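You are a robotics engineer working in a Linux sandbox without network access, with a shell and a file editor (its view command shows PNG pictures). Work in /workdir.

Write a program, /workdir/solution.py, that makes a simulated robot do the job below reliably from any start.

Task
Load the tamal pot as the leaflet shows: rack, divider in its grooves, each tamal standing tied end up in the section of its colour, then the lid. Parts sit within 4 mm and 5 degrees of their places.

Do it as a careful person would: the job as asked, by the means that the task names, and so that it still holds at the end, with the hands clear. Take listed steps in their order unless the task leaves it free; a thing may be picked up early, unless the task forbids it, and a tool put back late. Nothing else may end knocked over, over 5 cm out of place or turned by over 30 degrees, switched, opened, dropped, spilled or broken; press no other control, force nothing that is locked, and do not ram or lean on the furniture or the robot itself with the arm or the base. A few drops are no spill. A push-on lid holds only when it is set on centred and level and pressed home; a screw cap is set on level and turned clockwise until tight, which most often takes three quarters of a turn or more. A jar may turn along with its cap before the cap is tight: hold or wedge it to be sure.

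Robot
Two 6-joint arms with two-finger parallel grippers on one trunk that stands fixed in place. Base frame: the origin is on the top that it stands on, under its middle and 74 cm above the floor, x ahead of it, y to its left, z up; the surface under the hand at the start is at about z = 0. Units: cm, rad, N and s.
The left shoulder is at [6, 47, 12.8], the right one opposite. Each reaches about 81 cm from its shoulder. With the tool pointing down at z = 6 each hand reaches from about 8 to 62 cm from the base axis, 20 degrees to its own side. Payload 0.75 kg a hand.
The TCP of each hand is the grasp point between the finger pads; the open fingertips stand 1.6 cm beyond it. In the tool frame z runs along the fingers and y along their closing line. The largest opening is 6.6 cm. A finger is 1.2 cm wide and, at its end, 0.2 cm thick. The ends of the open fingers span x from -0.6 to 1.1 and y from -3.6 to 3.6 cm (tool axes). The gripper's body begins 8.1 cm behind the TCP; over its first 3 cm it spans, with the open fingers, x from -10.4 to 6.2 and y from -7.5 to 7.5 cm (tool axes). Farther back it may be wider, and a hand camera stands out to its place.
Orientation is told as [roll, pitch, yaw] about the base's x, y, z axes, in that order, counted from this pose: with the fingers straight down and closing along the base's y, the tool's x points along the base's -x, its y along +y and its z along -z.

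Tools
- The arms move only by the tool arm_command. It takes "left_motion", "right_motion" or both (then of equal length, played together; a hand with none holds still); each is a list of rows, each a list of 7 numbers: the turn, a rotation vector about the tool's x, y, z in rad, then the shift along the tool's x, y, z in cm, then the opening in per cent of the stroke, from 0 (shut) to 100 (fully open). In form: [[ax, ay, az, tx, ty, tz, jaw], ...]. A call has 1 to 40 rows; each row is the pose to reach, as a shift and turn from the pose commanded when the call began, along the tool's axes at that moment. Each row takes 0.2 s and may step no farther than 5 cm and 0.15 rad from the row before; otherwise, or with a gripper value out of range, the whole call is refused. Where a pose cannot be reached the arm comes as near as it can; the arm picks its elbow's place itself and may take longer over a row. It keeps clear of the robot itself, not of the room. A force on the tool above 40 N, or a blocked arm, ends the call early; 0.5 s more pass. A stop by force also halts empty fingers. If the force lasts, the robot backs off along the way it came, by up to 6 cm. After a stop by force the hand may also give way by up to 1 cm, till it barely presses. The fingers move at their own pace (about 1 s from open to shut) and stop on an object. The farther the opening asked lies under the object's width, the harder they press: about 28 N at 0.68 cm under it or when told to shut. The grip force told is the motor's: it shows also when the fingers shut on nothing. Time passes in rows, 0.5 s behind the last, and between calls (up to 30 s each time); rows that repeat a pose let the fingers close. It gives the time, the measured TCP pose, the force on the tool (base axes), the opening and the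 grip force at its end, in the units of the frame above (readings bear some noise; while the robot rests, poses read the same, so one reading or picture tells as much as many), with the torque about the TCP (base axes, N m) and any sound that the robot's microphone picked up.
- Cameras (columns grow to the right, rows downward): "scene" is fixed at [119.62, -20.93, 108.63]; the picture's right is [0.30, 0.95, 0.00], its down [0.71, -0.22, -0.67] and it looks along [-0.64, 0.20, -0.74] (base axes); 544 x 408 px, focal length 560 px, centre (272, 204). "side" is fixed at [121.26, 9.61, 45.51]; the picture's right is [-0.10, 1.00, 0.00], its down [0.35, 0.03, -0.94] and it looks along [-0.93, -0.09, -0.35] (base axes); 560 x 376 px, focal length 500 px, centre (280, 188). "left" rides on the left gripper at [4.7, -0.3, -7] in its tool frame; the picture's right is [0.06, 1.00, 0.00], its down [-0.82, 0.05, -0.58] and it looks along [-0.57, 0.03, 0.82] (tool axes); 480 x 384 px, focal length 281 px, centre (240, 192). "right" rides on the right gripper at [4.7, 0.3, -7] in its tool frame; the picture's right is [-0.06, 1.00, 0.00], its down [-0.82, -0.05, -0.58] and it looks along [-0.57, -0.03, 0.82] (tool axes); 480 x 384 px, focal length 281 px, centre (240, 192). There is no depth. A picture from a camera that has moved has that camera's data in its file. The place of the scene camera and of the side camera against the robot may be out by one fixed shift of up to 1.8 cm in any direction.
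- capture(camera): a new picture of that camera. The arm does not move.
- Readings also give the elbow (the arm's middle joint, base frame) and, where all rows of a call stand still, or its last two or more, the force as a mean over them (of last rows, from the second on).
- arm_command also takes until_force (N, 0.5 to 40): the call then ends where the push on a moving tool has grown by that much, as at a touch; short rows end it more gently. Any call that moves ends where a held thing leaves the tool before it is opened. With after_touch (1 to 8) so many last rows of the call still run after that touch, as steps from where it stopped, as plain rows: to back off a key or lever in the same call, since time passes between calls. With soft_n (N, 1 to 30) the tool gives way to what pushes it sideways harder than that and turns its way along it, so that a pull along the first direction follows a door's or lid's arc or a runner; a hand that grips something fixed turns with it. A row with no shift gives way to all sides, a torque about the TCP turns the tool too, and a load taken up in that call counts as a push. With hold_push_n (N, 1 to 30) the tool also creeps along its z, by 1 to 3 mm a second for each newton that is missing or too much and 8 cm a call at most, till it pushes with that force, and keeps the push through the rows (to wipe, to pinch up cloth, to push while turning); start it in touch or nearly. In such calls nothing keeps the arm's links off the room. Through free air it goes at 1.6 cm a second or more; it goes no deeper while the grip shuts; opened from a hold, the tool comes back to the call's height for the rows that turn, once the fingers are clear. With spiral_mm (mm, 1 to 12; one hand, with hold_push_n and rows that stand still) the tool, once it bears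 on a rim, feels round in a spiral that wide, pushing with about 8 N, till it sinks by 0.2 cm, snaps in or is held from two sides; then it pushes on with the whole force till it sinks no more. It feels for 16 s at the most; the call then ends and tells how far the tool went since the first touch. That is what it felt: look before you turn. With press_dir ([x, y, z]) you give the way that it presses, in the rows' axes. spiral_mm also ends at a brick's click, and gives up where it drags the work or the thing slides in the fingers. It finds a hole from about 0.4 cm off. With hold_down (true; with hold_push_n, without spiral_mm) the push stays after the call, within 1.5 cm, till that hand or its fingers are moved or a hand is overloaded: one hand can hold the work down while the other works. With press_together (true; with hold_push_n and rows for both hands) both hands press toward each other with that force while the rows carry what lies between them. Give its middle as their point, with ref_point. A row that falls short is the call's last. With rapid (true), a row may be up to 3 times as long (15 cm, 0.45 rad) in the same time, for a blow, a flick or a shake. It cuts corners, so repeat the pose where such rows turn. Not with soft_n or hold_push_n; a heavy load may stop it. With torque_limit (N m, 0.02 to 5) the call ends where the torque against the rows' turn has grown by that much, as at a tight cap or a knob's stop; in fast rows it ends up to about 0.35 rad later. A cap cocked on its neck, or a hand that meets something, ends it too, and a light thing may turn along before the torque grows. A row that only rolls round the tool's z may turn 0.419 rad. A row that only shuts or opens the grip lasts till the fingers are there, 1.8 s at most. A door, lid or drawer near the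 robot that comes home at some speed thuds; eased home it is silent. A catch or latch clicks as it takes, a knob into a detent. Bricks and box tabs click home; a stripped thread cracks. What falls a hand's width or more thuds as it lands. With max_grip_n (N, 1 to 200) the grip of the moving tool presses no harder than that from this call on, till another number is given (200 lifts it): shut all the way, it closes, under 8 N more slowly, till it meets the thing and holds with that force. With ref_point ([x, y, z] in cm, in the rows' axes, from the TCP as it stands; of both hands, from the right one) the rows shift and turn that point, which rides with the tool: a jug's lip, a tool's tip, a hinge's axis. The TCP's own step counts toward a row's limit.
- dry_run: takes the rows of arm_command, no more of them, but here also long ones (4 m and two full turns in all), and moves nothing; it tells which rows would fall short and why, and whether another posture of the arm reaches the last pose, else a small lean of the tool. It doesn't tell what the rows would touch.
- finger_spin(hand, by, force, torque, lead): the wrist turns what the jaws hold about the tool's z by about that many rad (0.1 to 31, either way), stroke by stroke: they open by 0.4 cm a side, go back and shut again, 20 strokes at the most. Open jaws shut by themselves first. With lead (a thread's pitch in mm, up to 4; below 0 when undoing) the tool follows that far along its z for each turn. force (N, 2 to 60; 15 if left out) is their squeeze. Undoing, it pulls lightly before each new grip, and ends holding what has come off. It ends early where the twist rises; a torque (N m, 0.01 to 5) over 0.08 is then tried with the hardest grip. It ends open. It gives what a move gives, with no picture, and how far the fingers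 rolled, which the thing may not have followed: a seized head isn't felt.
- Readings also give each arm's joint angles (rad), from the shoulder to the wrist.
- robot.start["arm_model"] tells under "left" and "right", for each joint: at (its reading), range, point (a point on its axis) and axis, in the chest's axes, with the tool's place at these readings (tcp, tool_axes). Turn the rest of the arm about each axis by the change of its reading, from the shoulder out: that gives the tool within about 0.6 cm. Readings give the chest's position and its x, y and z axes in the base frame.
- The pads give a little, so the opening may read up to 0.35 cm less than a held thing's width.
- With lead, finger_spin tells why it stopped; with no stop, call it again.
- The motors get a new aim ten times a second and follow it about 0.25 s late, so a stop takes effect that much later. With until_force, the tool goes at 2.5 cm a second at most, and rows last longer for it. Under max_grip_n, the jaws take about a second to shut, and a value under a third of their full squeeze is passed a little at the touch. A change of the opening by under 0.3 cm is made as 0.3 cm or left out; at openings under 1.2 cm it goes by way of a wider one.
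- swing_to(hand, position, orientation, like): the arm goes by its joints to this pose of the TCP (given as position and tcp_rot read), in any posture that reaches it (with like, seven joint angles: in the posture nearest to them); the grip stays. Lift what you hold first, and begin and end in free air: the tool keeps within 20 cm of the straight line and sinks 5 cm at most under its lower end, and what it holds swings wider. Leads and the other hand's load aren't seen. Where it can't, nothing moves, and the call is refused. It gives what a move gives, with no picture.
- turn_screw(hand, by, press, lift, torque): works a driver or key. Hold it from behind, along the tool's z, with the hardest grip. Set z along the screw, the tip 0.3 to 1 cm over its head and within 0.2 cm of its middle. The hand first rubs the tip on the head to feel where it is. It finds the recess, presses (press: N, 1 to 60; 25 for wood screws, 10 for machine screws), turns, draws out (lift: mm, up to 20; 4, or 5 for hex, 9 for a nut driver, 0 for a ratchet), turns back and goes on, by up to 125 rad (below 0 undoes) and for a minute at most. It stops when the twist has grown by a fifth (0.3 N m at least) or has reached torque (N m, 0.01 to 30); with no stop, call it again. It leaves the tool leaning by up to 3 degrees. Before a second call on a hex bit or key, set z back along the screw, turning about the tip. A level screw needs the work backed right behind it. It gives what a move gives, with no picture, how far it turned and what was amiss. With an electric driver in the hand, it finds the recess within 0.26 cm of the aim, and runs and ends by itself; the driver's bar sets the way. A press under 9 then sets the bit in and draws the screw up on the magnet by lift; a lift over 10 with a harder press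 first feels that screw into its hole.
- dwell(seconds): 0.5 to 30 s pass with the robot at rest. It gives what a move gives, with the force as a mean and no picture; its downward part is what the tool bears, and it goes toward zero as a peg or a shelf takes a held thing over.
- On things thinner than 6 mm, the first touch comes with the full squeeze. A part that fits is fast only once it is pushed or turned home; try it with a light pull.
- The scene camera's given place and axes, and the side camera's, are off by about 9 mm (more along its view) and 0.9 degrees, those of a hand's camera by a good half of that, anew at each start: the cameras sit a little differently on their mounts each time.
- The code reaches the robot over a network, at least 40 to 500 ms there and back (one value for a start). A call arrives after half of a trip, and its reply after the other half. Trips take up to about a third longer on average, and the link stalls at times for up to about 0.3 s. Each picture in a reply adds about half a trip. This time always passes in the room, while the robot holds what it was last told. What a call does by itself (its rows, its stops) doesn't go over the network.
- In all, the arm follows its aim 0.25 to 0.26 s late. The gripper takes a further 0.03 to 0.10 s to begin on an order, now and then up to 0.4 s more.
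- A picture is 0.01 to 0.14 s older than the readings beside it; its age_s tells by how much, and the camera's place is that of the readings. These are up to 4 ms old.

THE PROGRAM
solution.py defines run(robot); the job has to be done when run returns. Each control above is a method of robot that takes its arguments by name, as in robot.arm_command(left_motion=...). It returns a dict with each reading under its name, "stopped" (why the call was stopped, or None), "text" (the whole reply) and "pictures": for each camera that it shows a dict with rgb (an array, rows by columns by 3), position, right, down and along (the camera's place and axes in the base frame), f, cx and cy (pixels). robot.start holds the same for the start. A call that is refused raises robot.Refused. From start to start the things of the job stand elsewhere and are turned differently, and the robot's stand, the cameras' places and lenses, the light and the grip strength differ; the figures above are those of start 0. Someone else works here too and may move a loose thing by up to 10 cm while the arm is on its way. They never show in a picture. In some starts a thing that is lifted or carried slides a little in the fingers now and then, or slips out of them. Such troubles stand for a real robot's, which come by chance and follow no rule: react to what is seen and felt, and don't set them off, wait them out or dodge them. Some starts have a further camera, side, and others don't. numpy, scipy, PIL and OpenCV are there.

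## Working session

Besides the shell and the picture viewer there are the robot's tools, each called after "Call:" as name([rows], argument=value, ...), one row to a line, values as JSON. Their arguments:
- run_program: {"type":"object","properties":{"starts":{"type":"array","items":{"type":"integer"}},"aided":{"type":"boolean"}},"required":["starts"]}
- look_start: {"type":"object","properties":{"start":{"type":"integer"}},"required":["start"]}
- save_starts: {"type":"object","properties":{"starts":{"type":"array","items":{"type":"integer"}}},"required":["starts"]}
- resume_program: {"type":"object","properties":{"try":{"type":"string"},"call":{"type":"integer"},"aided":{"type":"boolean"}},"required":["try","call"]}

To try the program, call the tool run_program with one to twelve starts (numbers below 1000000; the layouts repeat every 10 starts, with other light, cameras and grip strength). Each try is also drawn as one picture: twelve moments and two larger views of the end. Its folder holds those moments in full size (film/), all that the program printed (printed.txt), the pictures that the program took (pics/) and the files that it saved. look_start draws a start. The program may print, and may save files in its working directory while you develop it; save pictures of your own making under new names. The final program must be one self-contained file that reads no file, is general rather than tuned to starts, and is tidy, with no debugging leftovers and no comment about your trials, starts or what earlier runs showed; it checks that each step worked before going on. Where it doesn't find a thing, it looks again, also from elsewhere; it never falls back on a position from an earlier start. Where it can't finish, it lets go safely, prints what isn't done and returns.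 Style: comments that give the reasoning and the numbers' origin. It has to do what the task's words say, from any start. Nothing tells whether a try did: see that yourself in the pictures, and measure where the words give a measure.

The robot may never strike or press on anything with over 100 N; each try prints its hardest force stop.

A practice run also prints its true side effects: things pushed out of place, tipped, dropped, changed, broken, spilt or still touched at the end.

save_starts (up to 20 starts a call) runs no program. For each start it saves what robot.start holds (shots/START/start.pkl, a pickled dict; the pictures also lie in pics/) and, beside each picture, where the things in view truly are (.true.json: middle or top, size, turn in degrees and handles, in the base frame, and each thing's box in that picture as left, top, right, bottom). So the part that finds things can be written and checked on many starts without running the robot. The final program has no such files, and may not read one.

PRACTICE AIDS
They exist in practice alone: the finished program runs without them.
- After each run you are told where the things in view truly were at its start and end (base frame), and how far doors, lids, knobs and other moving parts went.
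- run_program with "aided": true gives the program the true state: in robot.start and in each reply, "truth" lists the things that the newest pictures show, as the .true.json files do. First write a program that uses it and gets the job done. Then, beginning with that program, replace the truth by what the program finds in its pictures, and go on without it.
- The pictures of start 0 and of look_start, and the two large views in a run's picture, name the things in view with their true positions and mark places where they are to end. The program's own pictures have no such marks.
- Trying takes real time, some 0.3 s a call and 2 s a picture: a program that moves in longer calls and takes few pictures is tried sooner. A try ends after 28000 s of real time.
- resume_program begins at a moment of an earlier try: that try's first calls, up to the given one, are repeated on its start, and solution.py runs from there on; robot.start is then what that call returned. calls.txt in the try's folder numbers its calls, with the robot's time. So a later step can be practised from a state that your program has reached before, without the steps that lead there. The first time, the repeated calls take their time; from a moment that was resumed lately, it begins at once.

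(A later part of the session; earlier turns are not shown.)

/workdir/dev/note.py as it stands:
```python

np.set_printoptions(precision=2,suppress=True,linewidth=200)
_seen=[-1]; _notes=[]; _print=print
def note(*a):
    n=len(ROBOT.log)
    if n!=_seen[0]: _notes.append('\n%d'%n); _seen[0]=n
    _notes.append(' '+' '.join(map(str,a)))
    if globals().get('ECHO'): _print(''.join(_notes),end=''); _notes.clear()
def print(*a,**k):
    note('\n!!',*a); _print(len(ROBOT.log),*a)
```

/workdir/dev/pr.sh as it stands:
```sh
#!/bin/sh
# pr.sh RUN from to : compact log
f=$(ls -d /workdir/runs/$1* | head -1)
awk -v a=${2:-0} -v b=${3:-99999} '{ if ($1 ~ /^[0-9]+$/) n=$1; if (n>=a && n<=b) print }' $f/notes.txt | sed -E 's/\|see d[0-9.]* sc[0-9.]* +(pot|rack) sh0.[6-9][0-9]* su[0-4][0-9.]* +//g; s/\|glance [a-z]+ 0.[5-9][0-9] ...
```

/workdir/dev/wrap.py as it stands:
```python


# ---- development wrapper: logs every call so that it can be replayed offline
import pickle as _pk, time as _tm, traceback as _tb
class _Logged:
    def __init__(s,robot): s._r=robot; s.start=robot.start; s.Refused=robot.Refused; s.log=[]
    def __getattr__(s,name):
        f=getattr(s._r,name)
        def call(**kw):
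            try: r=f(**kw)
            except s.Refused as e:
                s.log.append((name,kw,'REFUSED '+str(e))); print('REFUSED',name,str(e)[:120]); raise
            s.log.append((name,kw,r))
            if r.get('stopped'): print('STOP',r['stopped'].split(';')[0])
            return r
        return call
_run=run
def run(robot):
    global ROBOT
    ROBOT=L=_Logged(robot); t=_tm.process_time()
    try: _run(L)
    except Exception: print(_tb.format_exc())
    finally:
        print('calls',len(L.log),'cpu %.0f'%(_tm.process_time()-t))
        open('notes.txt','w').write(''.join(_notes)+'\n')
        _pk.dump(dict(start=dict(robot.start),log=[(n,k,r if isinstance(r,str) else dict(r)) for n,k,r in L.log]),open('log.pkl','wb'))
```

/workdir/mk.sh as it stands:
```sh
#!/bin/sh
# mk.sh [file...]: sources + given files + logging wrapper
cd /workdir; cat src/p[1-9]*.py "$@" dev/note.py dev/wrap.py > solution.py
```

View /workdir/runs/039_start50/film.png

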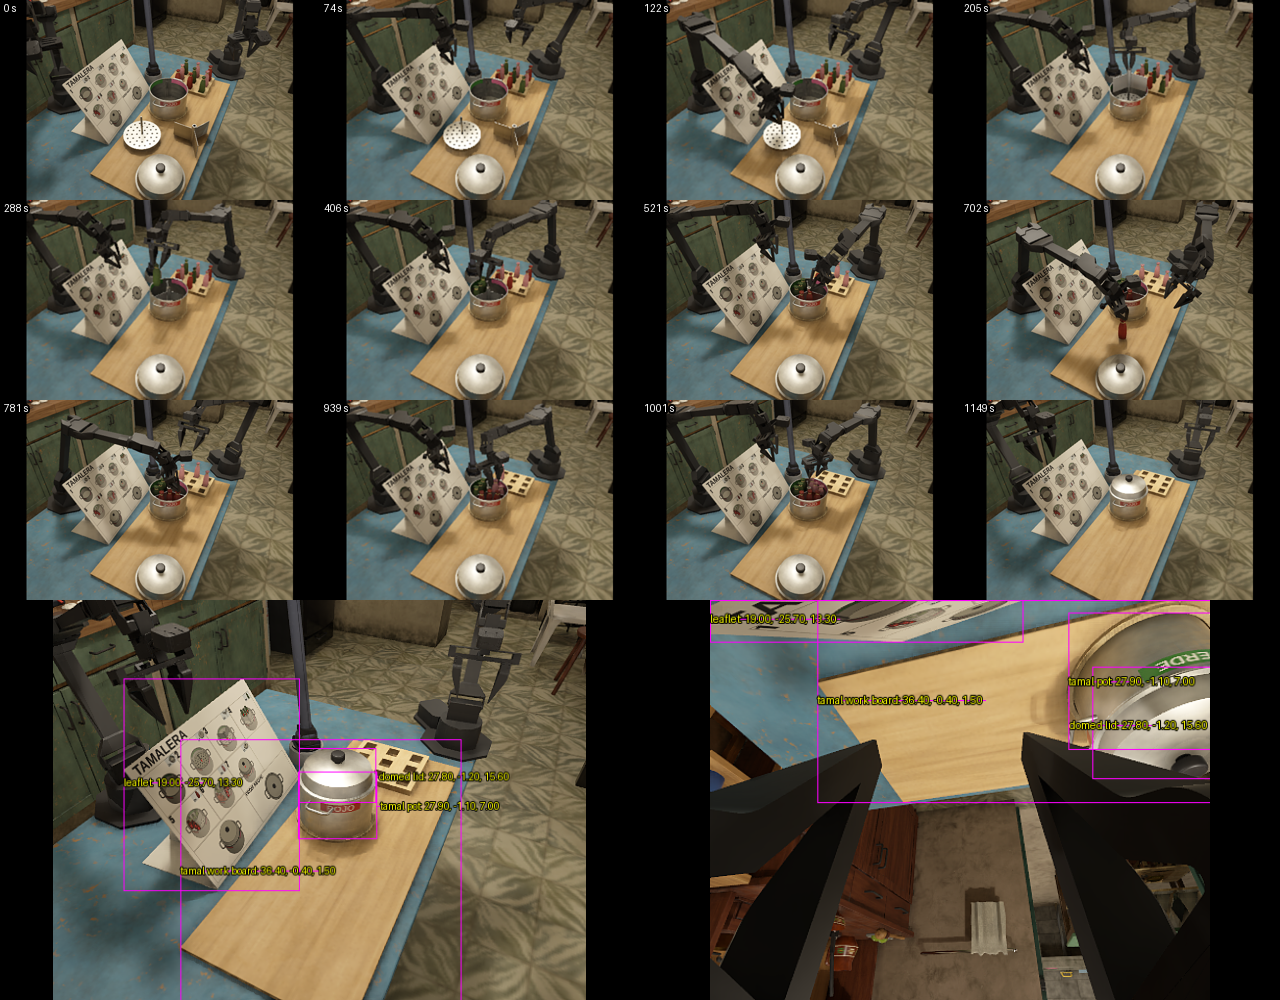

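```bash
cd /workdir; ls runs/039_start50 runs/039_start50/pics | head -20; ls runs/039_start50/pics | wc -l; head -5 runs/039_start50/calls.txt; grep -n "left the tool" -n runs/039_start50/calls.txt | cut -c1-200; cat runs/039_start50/printed.txt
```

```text
runs/039_start50:
calls.txt
film
film.png
pics
printed.txt
solution.py

runs/039_start50/pics:
000_left.json
000_left.png
000_right.json
000_right.png
000_scene.json
000_scene.png
000_side.json
000_side.png
006_left.json
006_left.png
008_left.json
422
1 19.7 s swing_to
2 20.7 s swing_to
3 25.4 s arm_command
4 25.6 s capture
5 28.7 s arm_command
Beginning anew: the left arm was stopped in row 22 (left hand): the held thing left the tool.
Beginning anew: the left arm was stopped in row 9 (left hand): the held thing left the tool.
The pot is loaded and closed.
```

Call:
run_program(starts=[52,53,54,55,56,57])

```text
start 52: the program ran to its end; ended at 864 s after 417 calls; force stops 0; side effects: none; picture: runs/040_start52/film.png
truly, at the start (base frame, cm): steaming rack middle [42.8, -18.0, 7.5], turned 135.0 degrees; pot divider middle [50.2, 3.2, 5.8], turned -165.0 degrees; green tamal middle [13.4, 19.1, 6.4], turned 135.0 degrees; green tamal middle [22.6, 19.8, 6.4], turned 135.0 degrees; green tamal middle [4.2, 18.4, 6.4], turned 135.0 degrees; red tamal middle [14.1, 28.3, 6.4], turned 135.0 degrees; red tamal middle [12.7, 9.9, 6.4], turned 135.0 degrees; red tamal middle [17.7, 14.8, 6.4], turned 135.0 degrees; pink tamal middle [18.4, 24.0, 6.4], turned 135.0 degrees; pink tamal middle [9.2, 23.3, 6.4], turned 135.0 degrees; pink tamal middle [8.5, 14.1, 6.4], turned 135.0 degrees; domed lid middle [62.8, -16.8, 5.0], turned 135.0 degrees; tamal pot middle [28.0, -1.1,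 7.0], turned 135.0 degrees; tamal work board middle [36.4, -0.4, 1.5], turned 135.0 degrees; leaflet middle [22.3, -28.3, 14.2], turned 124.0 degrees
truly, at the end (base frame, cm): steaming rack middle [28.0, -1.1, 7.9], turned 135.0 degrees; pot divider middle [26.1, -0.5, 8.8], turned -104.0 degrees; green tamal middle [22.4, -2.3, 9.4], turned 45.0 degrees; green tamal middle [27.2, -6.6, 9.4], turned -135.0 degrees; green tamal middle [25.2, -3.8, 9.4], turned 46.0 degrees; red tamal middle [31.6, -1.8, 9.4], turned 164.0 degrees; red tamal middle [33.4, 1.3, 9.4], turned 165.0 degrees; red tamal middle [31.6, -5.3, 9.4], turned 166.0 degrees; pink tamal middle [30.0, 4.4, 9.4], turned -76.0 degrees; pink tamal middle [27.1, 2.8, 9.4], turned -75.0 degrees; pink tamal middle [23.6, 2.6, 9.4], turned 105.0 degrees; domed lid middle [28.1, -1.0, 15.6], turned 137.0 degrees; leaflet middle [22.3, -28.3, 14.2], turned 124.0 degrees; tamal pot middle [28.0, -1.0, 7.0], turned 135.0 degrees; tamal work board middle [36.4, -0.3, 1.5], turned 135.0 degrees
The pot is loaded and closed.

start 53: the program ran to its end; ended at 815 s after 372 calls; force stops 0; side effects: none; picture: runs/040_start53/film.png
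truly, at the start (base frame, cm): steaming rack middle [42.8, -18.0, 7.5], turned 135.0 degrees; pot divider middle [50.2, 3.2, 5.8], turned -165.0 degrees; green tamal middle [13.4, 19.1, 6.4], turned 135.0 degrees; green tamal middle [22.6, 19.8, 6.4], turned 135.0 degrees; green tamal middle [4.2, 18.4, 6.4], turned 135.0 degrees; red tamal middle [14.1, 28.3, 6.4], turned 135.0 degrees; red tamal middle [12.7, 9.9, 6.4], turned 135.0 degrees; red tamal middle [17.7, 14.8, 6.4], turned 135.0 degrees; pink tamal middle [18.4, 24.0, 6.4], turned 135.0 degrees; pink tamal middle [9.2, 23.3, 6.4], turned 135.0 degrees; pink tamal middle [8.5, 14.1, 6.4], turned 135.0 degrees; domed lid middle [62.8, -16.8, 5.0], turned 135.0 degrees; tamal pot middle [27.9, -1.1, 7.0], turned 135.0 degrees; tamal work board middle [36.4, -0.4, 1.5], turned 135.0 degrees; leaflet middle [21.2, -26.9, 13.9], turned 122.0 degrees
truly, at the end (base frame, cm): steaming rack middle [27.9, -1.2, 7.9], turned 135.0 degrees; pot divider middle [25.9, -0.7, 8.8], turned -105.0 degrees; green tamal middle [22.4, -2.1, 9.4], turned 45.0 degrees; green tamal middle [27.2, -6.8, 9.4], turned -134.0 degrees; green tamal middle [25.3, -4.1, 9.4], turned 45.0 degrees; red tamal middle [31.6, -2.3, 9.4], turned 165.0 degrees; red tamal middle [33.4, 0.8, 9.4], turned 164.0 degrees; red tamal middle [31.3, -5.9, 9.4], turned 164.0 degrees; pink tamal middle [30.0, 4.2, 9.4], turned -77.0 degrees; pink tamal middle [27.0, 2.9, 9.4], turned -76.0 degrees; pink tamal middle [23.4, 2.2, 9.4], turned 105.0 degrees; domed lid middle [27.9, -1.1, 15.6], turned 136.0 degrees; leaflet middle [21.2, -26.9, 13.9], turned 122.0 degrees; tamal pot middle [27.9, -1.2, 7.0], turned 135.0 degrees; tamal work board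 middle [36.4, -0.4, 1.5], turned 135.0 degrees
The pot is loaded and closed.

start 54: the program ran to its end; ended at 800 s after 361 calls; force stops 0; side effects: none; picture: runs/040_start54/film.png
truly, at the start (base frame, cm): steaming rack middle [42.8, -18.0, 7.5], turned 135.0 degrees; pot divider middle [50.2, 3.2, 5.8], turned -165.0 degrees; green tamal middle [13.4, 19.1, 6.4], turned 135.0 degrees; green tamal middle [22.6, 19.8, 6.4], turned 135.0 degrees; green tamal middle [4.2, 18.4, 6.4], turned 135.0 degrees; red tamal middle [14.1, 28.3, 6.4], turned 135.0 degrees; red tamal middle [12.7, 9.9, 6.4], turned 135.0 degrees; red tamal middle [17.7, 14.8, 6.4], turned 135.0 degrees; pink tamal middle [18.4, 24.0, 6.4], turned 135.0 degrees; pink tamal middle [9.2, 23.3, 6.4], turned 135.0 degrees; pink tamal middle [8.5, 14.1, 6.4], turned 135.0 degrees; domed lid middle [62.8, -16.8, 5.0], turned 135.0 degrees; tamal pot middle [27.9, -1.1, 7.0], turned 135.0 degrees; tamal work board middle [36.4, -0.4, 1.5], turned 135.0 degrees; leaflet middle [24.4, -30.6, 13.3], turned 132.0 degrees
truly, at the end (base frame, cm): steaming rack middle [27.8, -1.2, 7.9], turned 135.0 degrees; pot divider middle [25.8, -0.6, 8.8], turned -105.0 degrees; green tamal middle [22.1, -2.0, 9.4], turned 45.0 degrees; green tamal middle [27.1, -6.9, 9.4], turned -136.0 degrees; green tamal middle [24.8, -4.0, 9.4], turned 45.0 degrees; red tamal middle [31.4, -2.2, 9.4], turned 164.0 degrees; red tamal middle [33.0, 0.9, 9.4], turned 164.0 degrees; red tamal middle [31.2, -5.5, 9.4], turned 165.0 degrees; pink tamal middle [26.8, 2.5, 9.4], turned -75.0 degrees; pink tamal middle [30.0, 4.2, 9.4], turned -76.0 degrees; pink tamal middle [23.3, 2.4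, 9.4], turned 104.0 degrees; domed lid middle [27.8, -1.2, 15.6], turned 136.0 degrees; leaflet middle [24.4, -30.6, 13.3], turned 132.0 degrees; tamal pot middle [27.8, -1.2, 7.0], turned 135.0 degrees; tamal work board middle [36.4, -0.4, 1.5], turned 135.0 degrees
The pot is loaded and closed.

start 55: the program ran to its end; ended at 813 s after 358 calls; force stops 0; side effects: none; picture: runs/040_start55/film.png
truly, at the start (base frame, cm): steaming rack middle [42.8, -18.0, 7.5], turned 135.0 degrees; pot divider middle [50.2, 3.2, 5.8], turned -165.0 degrees; green tamal middle [13.4, 19.1, 6.4], turned 135.0 degrees; green tamal middle [22.6, 19.8, 6.4], turned 135.0 degrees; green tamal middle [4.2, 18.4, 6.4], turned 135.0 degrees; red tamal middle [14.1, 28.3, 6.4], turned 135.0 degrees; red tamal middle [12.7, 9.9, 6.4], turned 135.0 degrees; red tamal middle [17.7, 14.8, 6.4], turned 135.0 degrees; pink tamal middle [18.4, 24.0, 6.4], turned 135.0 degrees; pink tamal middle [9.2, 23.3, 6.4], turned 135.0 degrees; pink tamal middle [8.5, 14.1, 6.4], turned 135.0 degrees; domed lid middle [62.8, -16.8, 5.0], turned 135.0 degrees; tamal pot middle [27.9, -1.1, 7.0], turned 135.0 degrees; tamal work board middle [36.4, -0.4, 1.5], turned 135.0 degrees; leaflet middle [21.4, -27.7, 13.3], turned 140.0 degrees
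truly, at the end (base frame, cm): steaming rack middle [27.8, -1.1, 7.9], turned 136.0 degrees; pot divider middle [25.7, -0.7, 8.8], turned -105.0 degrees; green tamal middle [22.0, -2.1, 9.4], turned -136.0 degrees; green tamal middle [27.2, -6.4, 9.4], turned -134.0 degrees; green tamal middle [24.9, -3.7, 9.4], turned 45.0 degrees; red tamal middle [31.5, -1.9, 9.4], turned 165.0 degrees; red tamal middle [33.0, 1.0, 9.4], turned 165.0 degrees; red tamal middle [31.1, -5.4, 9.4], turned 166.0 degrees; pink tamal middle [29.8, 4.2, 9.4], turned -75.0 degrees; pink tamal middle [26.9, 2.7, 9.4], turned -75.0 degrees; pink tamal middle [23.2, 2.6, 9.4], turned 105.0 degrees; domed lid middle [27.9, -1.2, 15.6], turned 135.0 degrees; leaflet middle [21.4, -27.7, 13.3], turned 140.0 degrees; tamal pot middle [27.8, -1.1, 7.0], turned 135.0 degrees; tamal work board middle [36.4, -0.4, 1.5], turned 135.0 degrees
The pot is loaded and closed.

start 56: the program ran to its end; ended at 804 s after 404 calls; force stops 0; side effects: none; picture: runs/040_start56/film.png
truly, at the start (base frame, cm): steaming rack middle [42.8, -18.0, 7.5], turned 135.0 degrees; pot divider middle [50.2, 3.2, 5.8], turned -165.0 degrees; green tamal middle [13.4, 19.1, 6.4], turned 135.0 degrees; green tamal middle [22.6, 19.8, 6.4], turned 135.0 degrees; green tamal middle [4.2, 18.4, 6.4], turned 135.0 degrees; red tamal middle [14.1, 28.3, 6.4], turned 135.0 degrees; red tamal middle [12.7, 9.9, 6.4], turned 135.0 degrees; red tamal middle [17.7, 14.8, 6.4], turned 135.0 degrees; pink tamal middle [18.4, 24.0, 6.4], turned 135.0 degrees; pink tamal middle [9.2, 23.3, 6.4], turned 135.0 degrees; pink tamal middle [8.5, 14.1, 6.4], turned 135.0 degrees; domed lid middle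 [62.8, -16.8, 5.0], turned 135.0 degrees; tamal pot middle [27.9, -1.1, 7.0], turned 135.0 degrees; tamal work board middle [36.4, -0.4, 1.5], turned 135.0 degrees; leaflet middle [15.1, -27.8, 13.3], turned 146.0 degrees
truly, at the end (base frame, cm): steaming rack middle [27.9, -0.9, 7.9], turned 134.0 degrees; pot divider middle [25.9, -0.3, 8.8], turned -106.0 degrees; green tamal middle [22.1, -1.9, 9.4], turned 45.0 degrees; green tamal middle [27.0, -6.7, 9.4], turned -136.0 degrees; green tamal middle [25.0, -3.8, 9.4], turned 44.0 degrees; red tamal middle [31.6, -2.1, 9.4], turned 164.0 degrees; red tamal middle [33.4, 0.8, 9.4], turned 163.0 degrees; red tamal middle [31.3, -5.7, 9.4], turned 164.0 degrees; pink tamal middle [30.0, 4.2, 9.4], turned -77.0 degrees; pink tamal middle [27.0, 2.7, 9.4], turned -77.0 degrees; pink tamal middle [23.2, 2.6, 9.4], turned 104.0 degrees; domed lid middle [27.9, -1.0, 15.6], turned 136.0 degrees; leaflet middle [15.1, -27.8, 13.3], turned 146.0 degrees; tamal pot middle [27.9, -1.0, 7.0], turned 135.0 degrees; tamal work board middle [36.4, -0.4, 1.5], turned 135.0 degrees
Beginning anew: the lid is no longer where it was.
The pot is loaded and closed.

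start 57: the program ran to its end; ended at 744 s after 352 calls; force stops 0; side effects: none; picture: runs/040_start57/film.png
truly, at the start (base frame, cm): steaming rack middle [42.8, -18.0, 7.5], turned 135.0 degrees; pot divider middle [50.2, 3.2, 5.8], turned -165.0 degrees; green tamal middle [13.4, 19.1, 6.4], turned 135.0 degrees; green tamal middle [22.6, 19.8, 6.4], turned 135.0 degrees; green tamal middle [4.2, 18.4, 6.4], turned 135.0 degrees; red tamal middle [14.1, 28.3, 6.4], turned 135.0 degrees; red tamal middle [12.7, 9.9, 6.4], turned 135.0 degrees; red tamal middle [17.7, 14.8, 6.4], turned 135.0 degrees; pink tamal middle [18.4, 24.0, 6.4], turned 135.0 degrees; pink tamal middle [9.2, 23.3, 6.4], turned 135.0 degrees; pink tamal middle [8.5, 14.1, 6.4], turned 135.0 degrees; domed lid middle [62.8, -16.8, 5.0], turned 135.0 degrees; leaflet middle [16.9, -26.7, 13.3], turned 130.0 degrees; tamal pot middle [27.9, -1.1, 7.0], turned 135.0 degrees; tamal work board middle [36.4, -0.4, 1.5], turned 135.0 degrees
truly, at the end (base frame, cm): steaming rack middle [27.9, -1.2, 7.9], turned 135.0 degrees; pot divider middle [25.8, -0.6, 8.8], turned -105.0 degrees; green tamal middle [22.2, -2.0, 9.4], turned 45.0 degrees; green tamal middle [27.0, -6.7, 9.4], turned -137.0 degrees; green tamal middle [25.1, -3.8, 9.4], turned 44.0 degrees; red tamal middle [31.7, -2.0, 9.4], turned 164.0 degrees; red tamal middle [33.3, 1.2, 9.4], turned 163.0 degrees; red tamal middle [31.4, -5.5, 9.4], turned 165.0 degrees; pink tamal middle [30.0, 4.1, 9.4], turned -77.0 degrees; pink tamal middle [26.8, 2.5, 9.4], turned -77.0 degrees; pink tamal middle [23.5, 2.5, 9.4], turned 104.0 degrees; domed lid middle [27.8, -1.2, 15.6], turned -166.0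 degrees; leaflet middle [16.9, -26.7, 13.3], turned 130.0 degrees; tamal pot middle [27.9, -1.2, 7.0], turned 135.0 degrees; tamal work board middle [36.4, -0.4, 1.5], turned 135.0 degrees
The pot is loaded and closed.
```

```bash
cd /workdir; ls runs/040_start56/pics/*.png | tail -34 | xargs -n1 basename | tr '\n' ' '; cat mont.py | head -30
```

```text
362_left.png 365_right.png 366_left.png 374_right.png 375_left.png 376_scene.png 378_right.png 380_left.png 383_left.png 388_left.png 390_right.png 391_left.png 400_right.png 401_left.png 402_scene.png 404_right.png 407_right.png 408_scene.png 410_left.png 412_right.png 414_scene.png 416_right.png 418_left.png 420_right.png 422_right.png 426_right.png 428_left.png 429_right.png 432_left.png 433_right.png 435_left.png 436_right.png 439_left.png 440_right.png import sys,cv2,numpy as np
def mont(files,out,cols=3,scale=1.0,labels=None):
    ims=[cv2.imread(f) if isinstance(f,str) else f for f in files]
    ims=[cv2.resize(i,None,fx=scale,fy=scale,interpolation=cv2.INTER_CUBIC if scale>1 else cv2.INTER_AREA) for i in ims]
    h=max(i.shape[0] for i in ims); w=max(i.shape[1] for i in ims)
    rows=(len(ims)+cols-1)//cols
    M=np.zeros((rows*h,cols*w,3),np.uint8)
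    for k,i in enumerate(ims):
        r,c=divmod(k,cols); M[r*h:r*h+i.shape[0],c*w:c*w+i.shape[1]]=i
        lab=labels[k] if labels else (files[k].replace('/pics','')[-28:] if isinstance(files[k],str) else str(k))
        cv2.putText(M,lab,(c*w+3,r*h+14),cv2.FONT_HERSHEY_SIMPLEX,0.45,(0,255,255),1)
    cv2.imwrite(out,M)
if __name__=='__main__':
    mont(sys.argv[4:],sys.argv[1],int(sys.argv[2]),float(sys.argv[3]))
```

```bash
cd /workdir && P=runs/040_start56/pics; python3 mont.py tmp/m.png 3 1.0 $P/408_scene.png $P/412_right.png $P/414_scene.png $P/416_right.png $P/420_right.png $P/422_right.png
```

```text
(no output)
```

View /workdir/tmp/m.png

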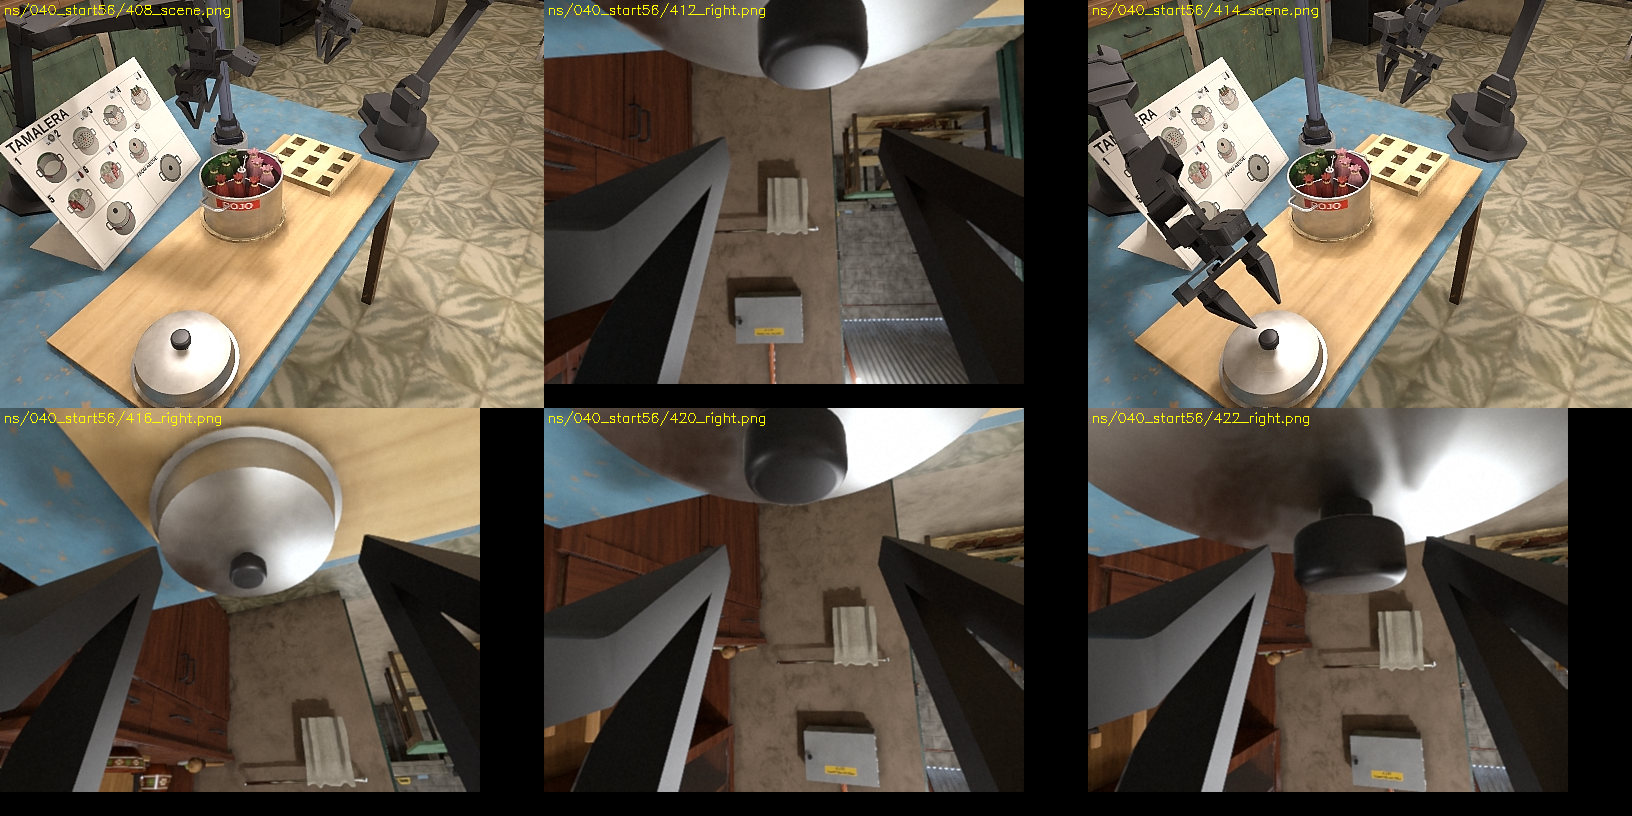

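```bash
cd /workdir && ./mk.sh && rm -rf runs/030_* && echo ok
```

```text
ok
```

Call:
run_program(starts=[56,57,140,141,144,145], aided=true)

```text
start 56: the program ran to its end; ended at 818 s after 422 calls; force stops 0; side effects: none; picture: runs/041_start56/film.png
truly, at the start (base frame, cm): steaming rack middle [42.8, -18.0, 7.5], turned 135.0 degrees; pot divider middle [50.2, 3.2, 5.8], turned -165.0 degrees; green tamal middle [13.4, 19.1, 6.4], turned 135.0 degrees; green tamal middle [22.6, 19.8, 6.4], turned 135.0 degrees; green tamal middle [4.2, 18.4, 6.4], turned 135.0 degrees; red tamal middle [14.1, 28.3, 6.4], turned 135.0 degrees; red tamal middle [12.7, 9.9, 6.4], turned 135.0 degrees; red tamal middle [17.7, 14.8, 6.4], turned 135.0 degrees; pink tamal middle [18.4, 24.0, 6.4], turned 135.0 degrees; pink tamal middle [9.2, 23.3, 6.4], turned 135.0 degrees; pink tamal middle [8.5, 14.1, 6.4], turned 135.0 degrees; domed lid middle [62.8, -16.8, 5.0], turned 135.0 degrees; tamal pot middle [27.9, -1.1, 7.0], turned 135.0 degrees; tamal work board middle [36.4, -0.4, 1.5], turned 135.0 degrees; leaflet middle [15.1, -27.8, 13.3], turned 146.0 degrees
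truly, at the end (base frame, cm): steaming rack middle [27.9, -1.1, 7.9], turned 134.0 degrees; pot divider middle [25.8, -0.6, 8.8], turned -105.0 degrees; green tamal middle [22.1, -1.7, 9.4], turned 46.0 degrees; green tamal middle [27.0, -6.7, 9.4], turned -136.0 degrees; green tamal middle [25.0, -3.7, 9.4], turned 44.0 degrees; red tamal middle [31.4, -2.1, 9.4], turned 164.0 degrees; red tamal middle [33.1, 0.8, 9.4], turned 165.0 degrees; red tamal middle [31.3, -5.6, 9.4], turned 165.0 degrees; pink tamal middle [26.7, 2.7, 9.4], turned -77.0 degrees; pink tamal middle [29.9, 4.3, 9.4], turned -77.0 degrees; pink tamal middle [23.2, 2.5, 9.4], turned 105.0 degrees; domed lid middle [27.9, -1.2, 15.6], turned 135.0 degrees; leaflet middle [15.1, -27.8, 13.3], turned 146.0 degrees; tamal pot middle [27.9, -1.1, 7.0], turned 135.0 degrees; tamal work board middle [36.4, -0.4, 1.5], turned 135.0 degrees
52 Beginning anew: the rack isn't seen in the fingers.
422 The pot is loaded and closed.
422 calls 422 cpu 131

start 57: the program ran to its end; ended at 755 s after 357 calls; force stops 0; side effects: none; picture: runs/041_start57/film.png
truly, at the start (base frame, cm): steaming rack middle [42.8, -18.0, 7.5], turned 135.0 degrees; pot divider middle [50.2, 3.2, 5.8], turned -165.0 degrees; green tamal middle [13.4, 19.1, 6.4], turned 135.0 degrees; green tamal middle [22.6, 19.8, 6.4], turned 135.0 degrees; green tamal middle [4.2, 18.4, 6.4], turned 135.0 degrees; red tamal middle [14.1, 28.3, 6.4], turned 135.0 degrees; red tamal middle [12.7, 9.9, 6.4], turned 135.0 degrees; red tamal middle [17.7, 14.8, 6.4], turned 135.0 degrees; pink tamal middle [18.4, 24.0, 6.4], turned 135.0 degrees; pink tamal middle [9.2, 23.3, 6.4], turned 135.0 degrees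; pink tamal middle [8.5, 14.1, 6.4], turned 135.0 degrees; domed lid middle [62.8, -16.8, 5.0], turned 135.0 degrees; leaflet middle [16.9, -26.7, 13.3], turned 130.0 degrees; tamal pot middle [27.9, -1.1, 7.0], turned 135.0 degrees; tamal work board middle [36.4, -0.4, 1.5], turned 135.0 degrees
truly, at the end (base frame, cm): steaming rack middle [27.9, -1.2, 7.9], turned 135.0 degrees; pot divider middle [25.8, -0.7, 8.8], turned -105.0 degrees; green tamal middle [22.4, -2.1, 9.4], turned 45.0 degrees; green tamal middle [26.9, -6.9, 9.4], turned -136.0 degrees; green tamal middle [25.1, -4.0, 9.4], turned 45.0 degrees; red tamal middle [31.6, -2.1, 9.4], turned 164.0 degrees; red tamal middle [33.4, 1.0, 9.4], turned 164.0 degrees; red tamal middle [31.5, -5.6, 9.4], turned 165.0 degrees; pink tamal middle [30.1, 4.1, 9.4], turned -77.0 degrees; pink tamal middle [26.9, 2.6, 9.4], turned -76.0 degrees; pink tamal middle [23.4, 2.3, 9.4], turned 104.0 degrees; domed lid middle [27.9, -1.2, 15.6], turned -166.0 degrees; leaflet middle [16.9, -26.7, 13.3], turned 130.0 degrees; tamal pot middle [27.9, -1.1, 7.0], turned 135.0 degrees; tamal work board middle [36.4, -0.4, 1.5], turned 135.0 degrees
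357 The pot is loaded and closed.
357 calls 357 cpu 105

start 140: the program ran to its end; ended at 770 s after 384 calls; force stops 0; side effects: none; picture: runs/041_start140/film.png
truly, at the start (base frame, cm): steaming rack middle [42.8, -18.0, 7.5], turned 135.0 degrees; pot divider middle [50.2, 3.2, 5.8], turned -165.0 degrees; green tamal middle [13.4, 19.1, 6.4], turned 135.0 degrees; green tamal middle [22.6, 19.8, 6.4], turned 135.0 degrees; green tamal middle [4.2, 18.4, 6.4], turned 135.0 degrees; red tamal middle [14.1, 28.3, 6.4], turned 135.0 degrees; red tamal middle [12.7, 9.9, 6.4], turned 135.0 degrees; red tamal middle [17.7, 14.8, 6.4], turned 135.0 degrees; pink tamal middle [18.4, 24.0, 6.4], turned 135.0 degrees; pink tamal middle [9.2, 23.3, 6.4], turned 135.0 degrees; pink tamal middle [8.5, 14.1, 6.4], turned 135.0 degrees; domed lid middle [62.8, -16.8, 5.0], turned 135.0 degrees; tamal pot middle [27.9, -1.1, 7.0], turned 135.0 degrees; tamal work board middle [36.4, -0.4, 1.5], turned 135.0 degrees; leaflet middle [19.0, -25.7, 13.3], turned 140.0 degrees
truly, at the end (base frame, cm): steaming rack middle [27.9, -1.1, 7.9], turned 135.0 degrees; pot divider middle [25.8, -0.5, 8.8], turned -105.0 degrees; green tamal middle [22.2, -2.1, 9.4], turned -136.0 degrees; green tamal middle [27.1, -6.6, 9.4], turned -136.0 degrees; green tamal middle [25.3, -4.1, 9.4], turned 43.0 degrees; red tamal middle [31.7, -2.1, 9.4], turned 163.0 degrees; red tamal middle [33.5, 1.1, 9.4], turned 164.0 degrees; red tamal middle [31.6, -5.6, 9.4], turned 164.0 degrees; pink tamal middle [26.7, 2.4, 9.4], turned -77.0 degrees; pink tamal middle [30.1, 4.4, 9.4], turned -74.0 degrees; pink tamal middle [23.4, 2.2, 9.4], turned 105.0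 degrees; domed lid middle [27.9, -1.1, 15.6], turned 136.0 degrees; leaflet middle [19.0, -25.7, 13.3], turned 140.0 degrees; tamal pot middle [27.9, -1.1, 7.0], turned 135.0 degrees; tamal work board middle [36.4, -0.4, 1.5], turned 135.0 degrees
384 The pot is loaded and closed.
384 calls 384 cpu 115

start 141: the program ran to its end; ended at 774 s after 409 calls; force stops 0; side effects: none; picture: runs/041_start141/film.png
truly, at the start (base frame, cm): steaming rack middle [42.8, -18.0, 7.5], turned 135.0 degrees; pot divider middle [50.2, 3.2, 5.8], turned -165.0 degrees; green tamal middle [13.4, 19.1, 6.4], turned 135.0 degrees; green tamal middle [22.6, 19.8, 6.4], turned 135.0 degrees; green tamal middle [4.2, 18.4, 6.4], turned 135.0 degrees; red tamal middle [14.1, 28.3, 6.4], turned 135.0 degrees; red tamal middle [12.7, 9.9, 6.4], turned 135.0 degrees; red tamal middle [17.7, 14.8, 6.4], turned 135.0 degrees; pink tamal middle [18.4, 24.0, 6.4], turned 135.0 degrees; pink tamal middle [9.2, 23.3, 6.4], turned 135.0 degrees; pink tamal middle [8.5, 14.1, 6.4], turned 135.0 degrees; domed lid middle [62.8, -16.8, 5.0], turned 135.0 degrees; tamal pot middle [27.9, -1.1, 7.0], turned 135.0 degrees; tamal work board middle [36.4, -0.4, 1.5], turned 135.0 degrees; leaflet middle [21.6, -30.6, 13.3], turned 133.0 degrees
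truly, at the end (base frame, cm): steaming rack middle [27.9, -1.2, 7.9], turned 135.0 degrees; pot divider middle [25.8, -0.7, 8.8], turned -105.0 degrees; green tamal middle [22.1, -2.0, 9.4], turned 45.0 degrees; green tamal middle [26.9, -6.7, 9.4], turned -136.0 degrees; green tamal middle [25.1, -3.8, 9.4], turned 44.0 degrees; red tamal middle [31.7, -2.1, 9.4], turned 166.0 degrees; red tamal middle [33.2, 1.1, 9.4], turned 164.0 degrees; red tamal middle [31.5, -5.4, 9.4], turned 165.0 degrees; pink tamal middle [29.9, 4.1, 9.4], turned -76.0 degrees; pink tamal middle [26.8, 2.8, 9.4], turned -76.0 degrees; pink tamal middle [23.2, 2.3, 9.4], turned 105.0 degrees; domed lid middle [27.9, -1.0, 15.6], turned 136.0 degrees; leaflet middle [21.6, -30.6, 13.3], turned 133.0 degrees; tamal pot middle [27.9, -1.1, 7.0], turned 135.0 degrees; tamal work board middle [36.4, -0.4, 1.5], turned 135.0 degrees
409 The pot is loaded and closed.
409 calls 409 cpu 123

start 144: the program ran to its end; ended at 847 s after 433 calls; force stops 0; side effects: none; picture: runs/041_start144/film.png
truly, at the start (base frame, cm): steaming rack middle [42.8, -18.0, 7.5], turned 135.0 degrees; pot divider middle [50.2, 3.2, 5.8], turned -165.0 degrees; green tamal middle [13.4, 19.1, 6.4], turned 135.0 degrees; green tamal middle [22.6, 19.8, 6.4], turned 135.0 degrees; green tamal middle [4.2, 18.4, 6.4], turned 135.0 degrees; red tamal middle [14.1, 28.3, 6.4], turned 135.0 degrees; red tamal middle [12.7, 9.9, 6.4], turned 135.0 degrees; red tamal middle [17.7, 14.8, 6.4], turned 135.0 degrees; pink tamal middle [18.4, 24.0, 6.4], turned 135.0 degrees; pink tamal middle [9.2, 23.3, 6.4], turned 135.0 degrees; pink tamal middle [8.5, 14.1, 6.4], turned 135.0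 degrees; domed lid middle [62.8, -16.8, 5.0], turned 135.0 degrees; tamal pot middle [27.9, -1.1, 7.0], turned 135.0 degrees; tamal work board middle [36.4, -0.4, 1.5], turned 135.0 degrees; leaflet middle [24.4, -30.6, 13.3], turned 132.0 degrees
truly, at the end (base frame, cm): steaming rack middle [27.8, -1.1, 7.9], turned 135.0 degrees; pot divider middle [25.8, -0.6, 8.8], turned -105.0 degrees; green tamal middle [22.3, -2.1, 9.4], turned -135.0 degrees; green tamal middle [27.0, -6.7, 9.4], turned -130.0 degrees; green tamal middle [25.1, -3.8, 9.4], turned 43.0 degrees; red tamal middle [31.7, -2.0, 9.4], turned 164.0 degrees; red tamal middle [33.2, 1.1, 9.4], turned 165.0 degrees; red tamal middle [31.6, -5.5, 9.4], turned 166.0 degrees; pink tamal middle [29.9, 4.1, 9.4], turned -75.0 degrees; pink tamal middle [26.9, 2.5, 9.4], turned -74.0 degrees; pink tamal middle [23.5, 2.4, 9.4], turned 106.0 degrees; domed lid middle [27.9, -1.2, 15.6], turned 134.0 degrees; leaflet middle [24.4, -30.6, 13.3], turned 132.0 degrees; tamal pot middle [27.9, -1.1, 7.0], turned 135.0 degrees; tamal work board middle [36.4, -0.4, 1.5], turned 135.0 degrees
140 STOP stopped in row 8 (left hand): the held thing left the tool
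141 Beginning anew: the left arm was stopped in row 8 (left hand): the held thing left the tool.
252 STOP stopped in row 10 (left hand): the held thing left the tool
253 Beginning anew: the left arm was stopped in row 10 (left hand): the held thing left the tool.
398 Beginning anew: the lid is no longer where it was.
433 The pot is loaded and closed.
433 calls 433 cpu 141

start 145: the program ran to its end; ended at 2892 s after 966 calls; force stops 0; side effects: none; picture: runs/041_start145/film.png
truly, at the start (base frame, cm): steaming rack middle [42.8, -18.0, 7.5], turned 135.0 degrees; pot divider middle [50.2, 3.2, 5.8], turned -165.0 degrees; green tamal middle [13.4, 19.1, 6.4], turned 135.0 degrees; green tamal middle [22.6, 19.8, 6.4], turned 135.0 degrees; green tamal middle [4.2, 18.4, 6.4], turned 135.0 degrees; red tamal middle [14.1, 28.3, 6.4], turned 135.0 degrees; red tamal middle [12.7, 9.9, 6.4], turned 135.0 degrees; red tamal middle [17.7, 14.8, 6.4], turned 135.0 degrees; pink tamal middle [18.4, 24.0, 6.4], turned 135.0 degrees; pink tamal middle [9.2, 23.3, 6.4], turned 135.0 degrees; pink tamal middle [8.5, 14.1, 6.4], turned 135.0 degrees; domed lid middle [62.8, -16.8, 5.0], turned 135.0 degrees; tamal pot middle [27.9, -1.1, 7.0], turned 135.0 degrees; tamal work board middle [36.4, -0.4, 1.5], turned 135.0 degrees; leaflet middle [21.4, -27.7, 13.3], turned 140.0 degrees
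truly, at the end (base frame, cm): pot divider middle [26.0, -0.6, 8.8], turned -105.0 degrees; green tamal middle [22.1, -1.8, 9.4], turned 47.0 degrees; green tamal middle [26.8, -6.4, 9.4], turned -137.0 degrees; green tamal middle [25.0, -3.9, 9.4], turned 44.0 degrees; red tamal middle [31.7, -1.9, 9.4], turned 165.0 degrees; red tamal middle [31.1, 5.2, 9.4], turned 127.0 degrees; red tamal middle [31.3, -5.6, 9.4], turned 165.0 degrees; pink tamal middle [27.6, 4.3, 8.8], turned -51.0 degrees; pink tamal middle [25.1, 1.9, 8.2], turned -2.0 degrees; pink tamal middle [50.3, 1.3, 2.6], turned 28.0 degrees; domed lid middle [62.8, -16.8, 5.0], turned 135.0 degrees; tamal work board middle [36.4, -0.4, 1.5], turned 135.0 degrees; tamal pot middle [27.9, -1.0, 7.0], turned 135.0 degrees; leaflet middle [21.4, -27.7, 13.3], turned 140.0 degrees
231 STOP stopped in row 15 (left hand): the held thing left the tool
232 Beginning anew: the left arm was stopped in row 15 (left hand): the held thing left the tool.
247 Beginning anew: no arm can take the red tamal.
306 Beginning anew: the pink tamal isn't seen to sit right.
353 Beginning anew: the pink tamal is no longer where it was.
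400 Beginning anew: the pink tamal is no longer where it was.
447 Beginning anew: the pink tamal is no longer where it was.
500 Beginning anew: the fingers didn't close on the pink tamal.
591 Beginning anew: the fingers didn't close on the pink tamal.
648 Beginning anew: the pink tamal is no longer where it was.
703 Beginning anew: the pink tamal is no longer where it was.
785 STOP stopped in row 11 (left hand): the held thing left the tool
786 Beginning anew: the left arm was stopped in row 11 (left hand): the held thing left the tool.
818 Beginning anew: the left arm can't reach [49.8  4.5  2.3].
866 Beginning anew: the left arm can't reach [49.9  4.3  4.7].
913 Beginning anew: the left arm can't reach [49.9  4.3  3.1].
966 Not in place: pink tamal, pink tamal, pink tamal, red tamal, lid.
966 calls 966 cpu 1121
```

```bash
cd /workdir; W=210 dev/pr.sh 041_start145 218 360
```

```text
218 |see d0.23 sc0.62 sh0.74 su1.8 |see d0.22 sc0.56 sh0.71 su1.8 |home [-2.12 3.24 3.11] tilt [-0.5 -0.01] yaw 120.2
== red tamal risk 5.3 left yaw -135 lean 30 seat 120 [13.51 10.38 1.21]
223 |see d0.33 sc0.68 sh0.76 su1.6 
227 |see d0.10 sc0.73 sh0.76 su1.1 
228 |gap 2.66
230 |gap 2.66 |load sc0.58 ang2 [-0.25 -0. 0.37] sh0.68 su1.2 
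!! STOP stopped in row 15 (left hand): the held thing left the tool
TROUBLE 
!! the left arm was stopped in row 15 (left hand): the held thing left the tool.
234 |glance leaflet 0.76
237 |see d0.30 sc0.00 pink tamal NO |see d0.29 sc0.00 pink tamal NO
239 |see d0.29 sc0.00 pink tamal NO |see d0.28 sc0.00 pink tamal NO
241 |see d0.29 sc0.00 pink tamal NO |see d0.29 sc0.00 pink tamal NO
243 |see d0.29 sc0.00 pink tamal NO |see d0.29 sc0.03 pink tamal NO |hunt red tamal sc0.69 [28.92 4.08 4.77] axis [0.46 0.18 0.87]
246 |see d0.18 sc0.39 sh0.83 su1.0 |see d0.18 sc0.46 sh0.85 su1.0 |see d0.17 sc0.39 sh0.75 su2.3 |see d0.17 sc0.52 sh0.65 su1.1 |see d0.18 sc0.46 sh0.80 su1.1 
TROUBLE 
!! no arm can take the red tamal.
== pink tamal risk 4.0 left yaw -135 lean 20 seat -120 [18.86 24.59 1.19]
252 |see d0.35 sc0.73 sh0.80 su1.1 
254 |see d0.10 sc0.73 sh0.82 su1.0 
260 |gap 2.66
262 |gap 2.66 |load sc0.62 ang1 [-0.25 0. 0.2 ] sh0.76 su1.8 
265 |gap 2.66 |load sc0.69 ang0 [ 0.06 -0. -0.13] sh0.83 su0.6 sh0.81 su1.2 |at [-5.21 -2.72 14.54] tilt [0.23 0.92] yaw -119.2 [-0.7, 1.9, -1.8]
267 |to [-5.27 -2.29 4.3 ]
269 |land [ 0.23 -0.29 0.28]
270 |land [ 0.29 -0.09 0.23]
271 |land [ 0.34 -0.1 0.11]
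272 |land [ 0.33 -0.15 0.11]
273 |land [ 0.32 -0.17 0.12]
274 |land [ 0.32 -0.3 0.14]
275 |land [ 0.34 -0.23 0.13]
276 |land [ 0.32 -0.28 0.13]
277 |land [ 0.42 -0.22 0.05]
278 |land [ 0.39 -0.22 0.08]
282 |see d0.23 sc0.22 pink tamal NO |see d0.28 sc0.46 sh0.45 su2.3 |home [-4.7 -2.68 2.98] tilt [0.82 0.39] yaw -120.3
== pink tamal risk 4.4 left yaw -135 lean 20 seat -120 [ 9.87 23.89 1.19]
287 |see d0.35 sc0.73 sh0.75 su1.5 
292 |see d0.11 sc0.72 sh0.84 su1.1 
293 |gap 2.66
295 |gap 2.66 |load sc0.60 ang0 [-0.25 0. 0.2 ] sh0.79 su1.8 
298 |gap 2.66 |load sc0.60 ang0 [-0. 0. -0.] sh0.76 su0.7 sh0.79 su0.8 |at [-1.82 -3.69 14.54] tilt [-0.07 0.72] yaw -119.1 [0.4, -2.4, 0.1]
299 |to [-1.95 -3.38 4.3 ]
301 |land [0.22 0.05 0.23]
302 |land [0.21 0.04 0.23]
306 |see d0.23 sc0.29 sh0.34 su2.4 REJ |see d0.28 sc0.35 sh0.28 su1.8 REJ |home [-1.74 -3.34 3.04] tilt [-0. 0.] yaw -120.1 
TROUBLE 
!! the pink tamal isn't seen to sit right.
307 |glance leaflet 0.75
309 |see d0.29 sc0.00 pink tamal NO
311 |see d0.28 sc0.00 pink tamal NO
313 |see d0.29 sc0.00 pink tamal NO
315 |see d0.28 sc0.06 pink tamal NO |hunt pink tamal sc0.35 [30.33 1.44 4.48] axis [-0.17 -0.2 0.96]
317 |see d0.39 sc0.72 sh0.85 su0.5 |see d0.25 sc0.49 pot sh0.45 su2.3 
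319 |see d0.27 sc0.73 sh0.89 su0.4 
321 |see d0.26 sc0.66 sh0.83 su0.4 |see d0.14 sc0.00 pot NO
323 |see d0.28 sc0.72 sh0.83 su0.8 |see d0.16 sc0.00 pot NO |hunt pink tamal sc0.30 [26.53 0.22 6.18] axis [-0.03 0.85 0.53]
325 |see d0.14 sc0.18 pink tamal NO
327 |see d0.13 sc0.00 pink tamal NO
329 |see d0.14 sc0.19 pink tamal NO
331 |see d0.14 sc0.00 pink tamal NO |hunt pink tamal sc0.35 [26.99 4.38 7.2 ] axis [ 0.24 -0.24 0.94]
334 |see d0.14 sc0.00 pink tamal NO
336 |see d0.12 sc0.00 pink tamal NO
338 |see d0.14 sc0.00 pink tamal NO
340 |see d0.12 sc0.00 pink tamal NO |hunt pink tamal sc0.30 [29.84 3.09 6.99] axis [0.05 0.2 0.98]
343 |see d0.14 sc0.44 sh0.65 su2.4 
345 |see d0.08 sc0.49 sh0.71 su1.7 
347 |see d0.13 sc0.38 sh0.69 su0.6 
349 |see d0.12 sc0.71 sh0.70 su1.3 |hunt pink tamal sc0.41 [24.37 6.91 15.95] axis [-0.19 -0.66 -0.72] 
== RESCUE pink tamal risk 41.7 left lean 150 at 2.4 tool [ 0. -0.25 -0.97] end [47.46 -2.53 2.7 ] 90.00000000000001 [-0. -0.87 -0.5 ]
353 |see d0.48 sc0.25 sh0.31 su2.0 REJ 
TROUBLE 
!! the pink tamal is no longer where it was.
354 |glance leaflet 0.76
356 |see d0.10 sc0.00 pink tamal NO
358 |see d0.09 sc0.00 pink tamal NO
360 |see d0.11 sc0.00 pink tamal NO
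```

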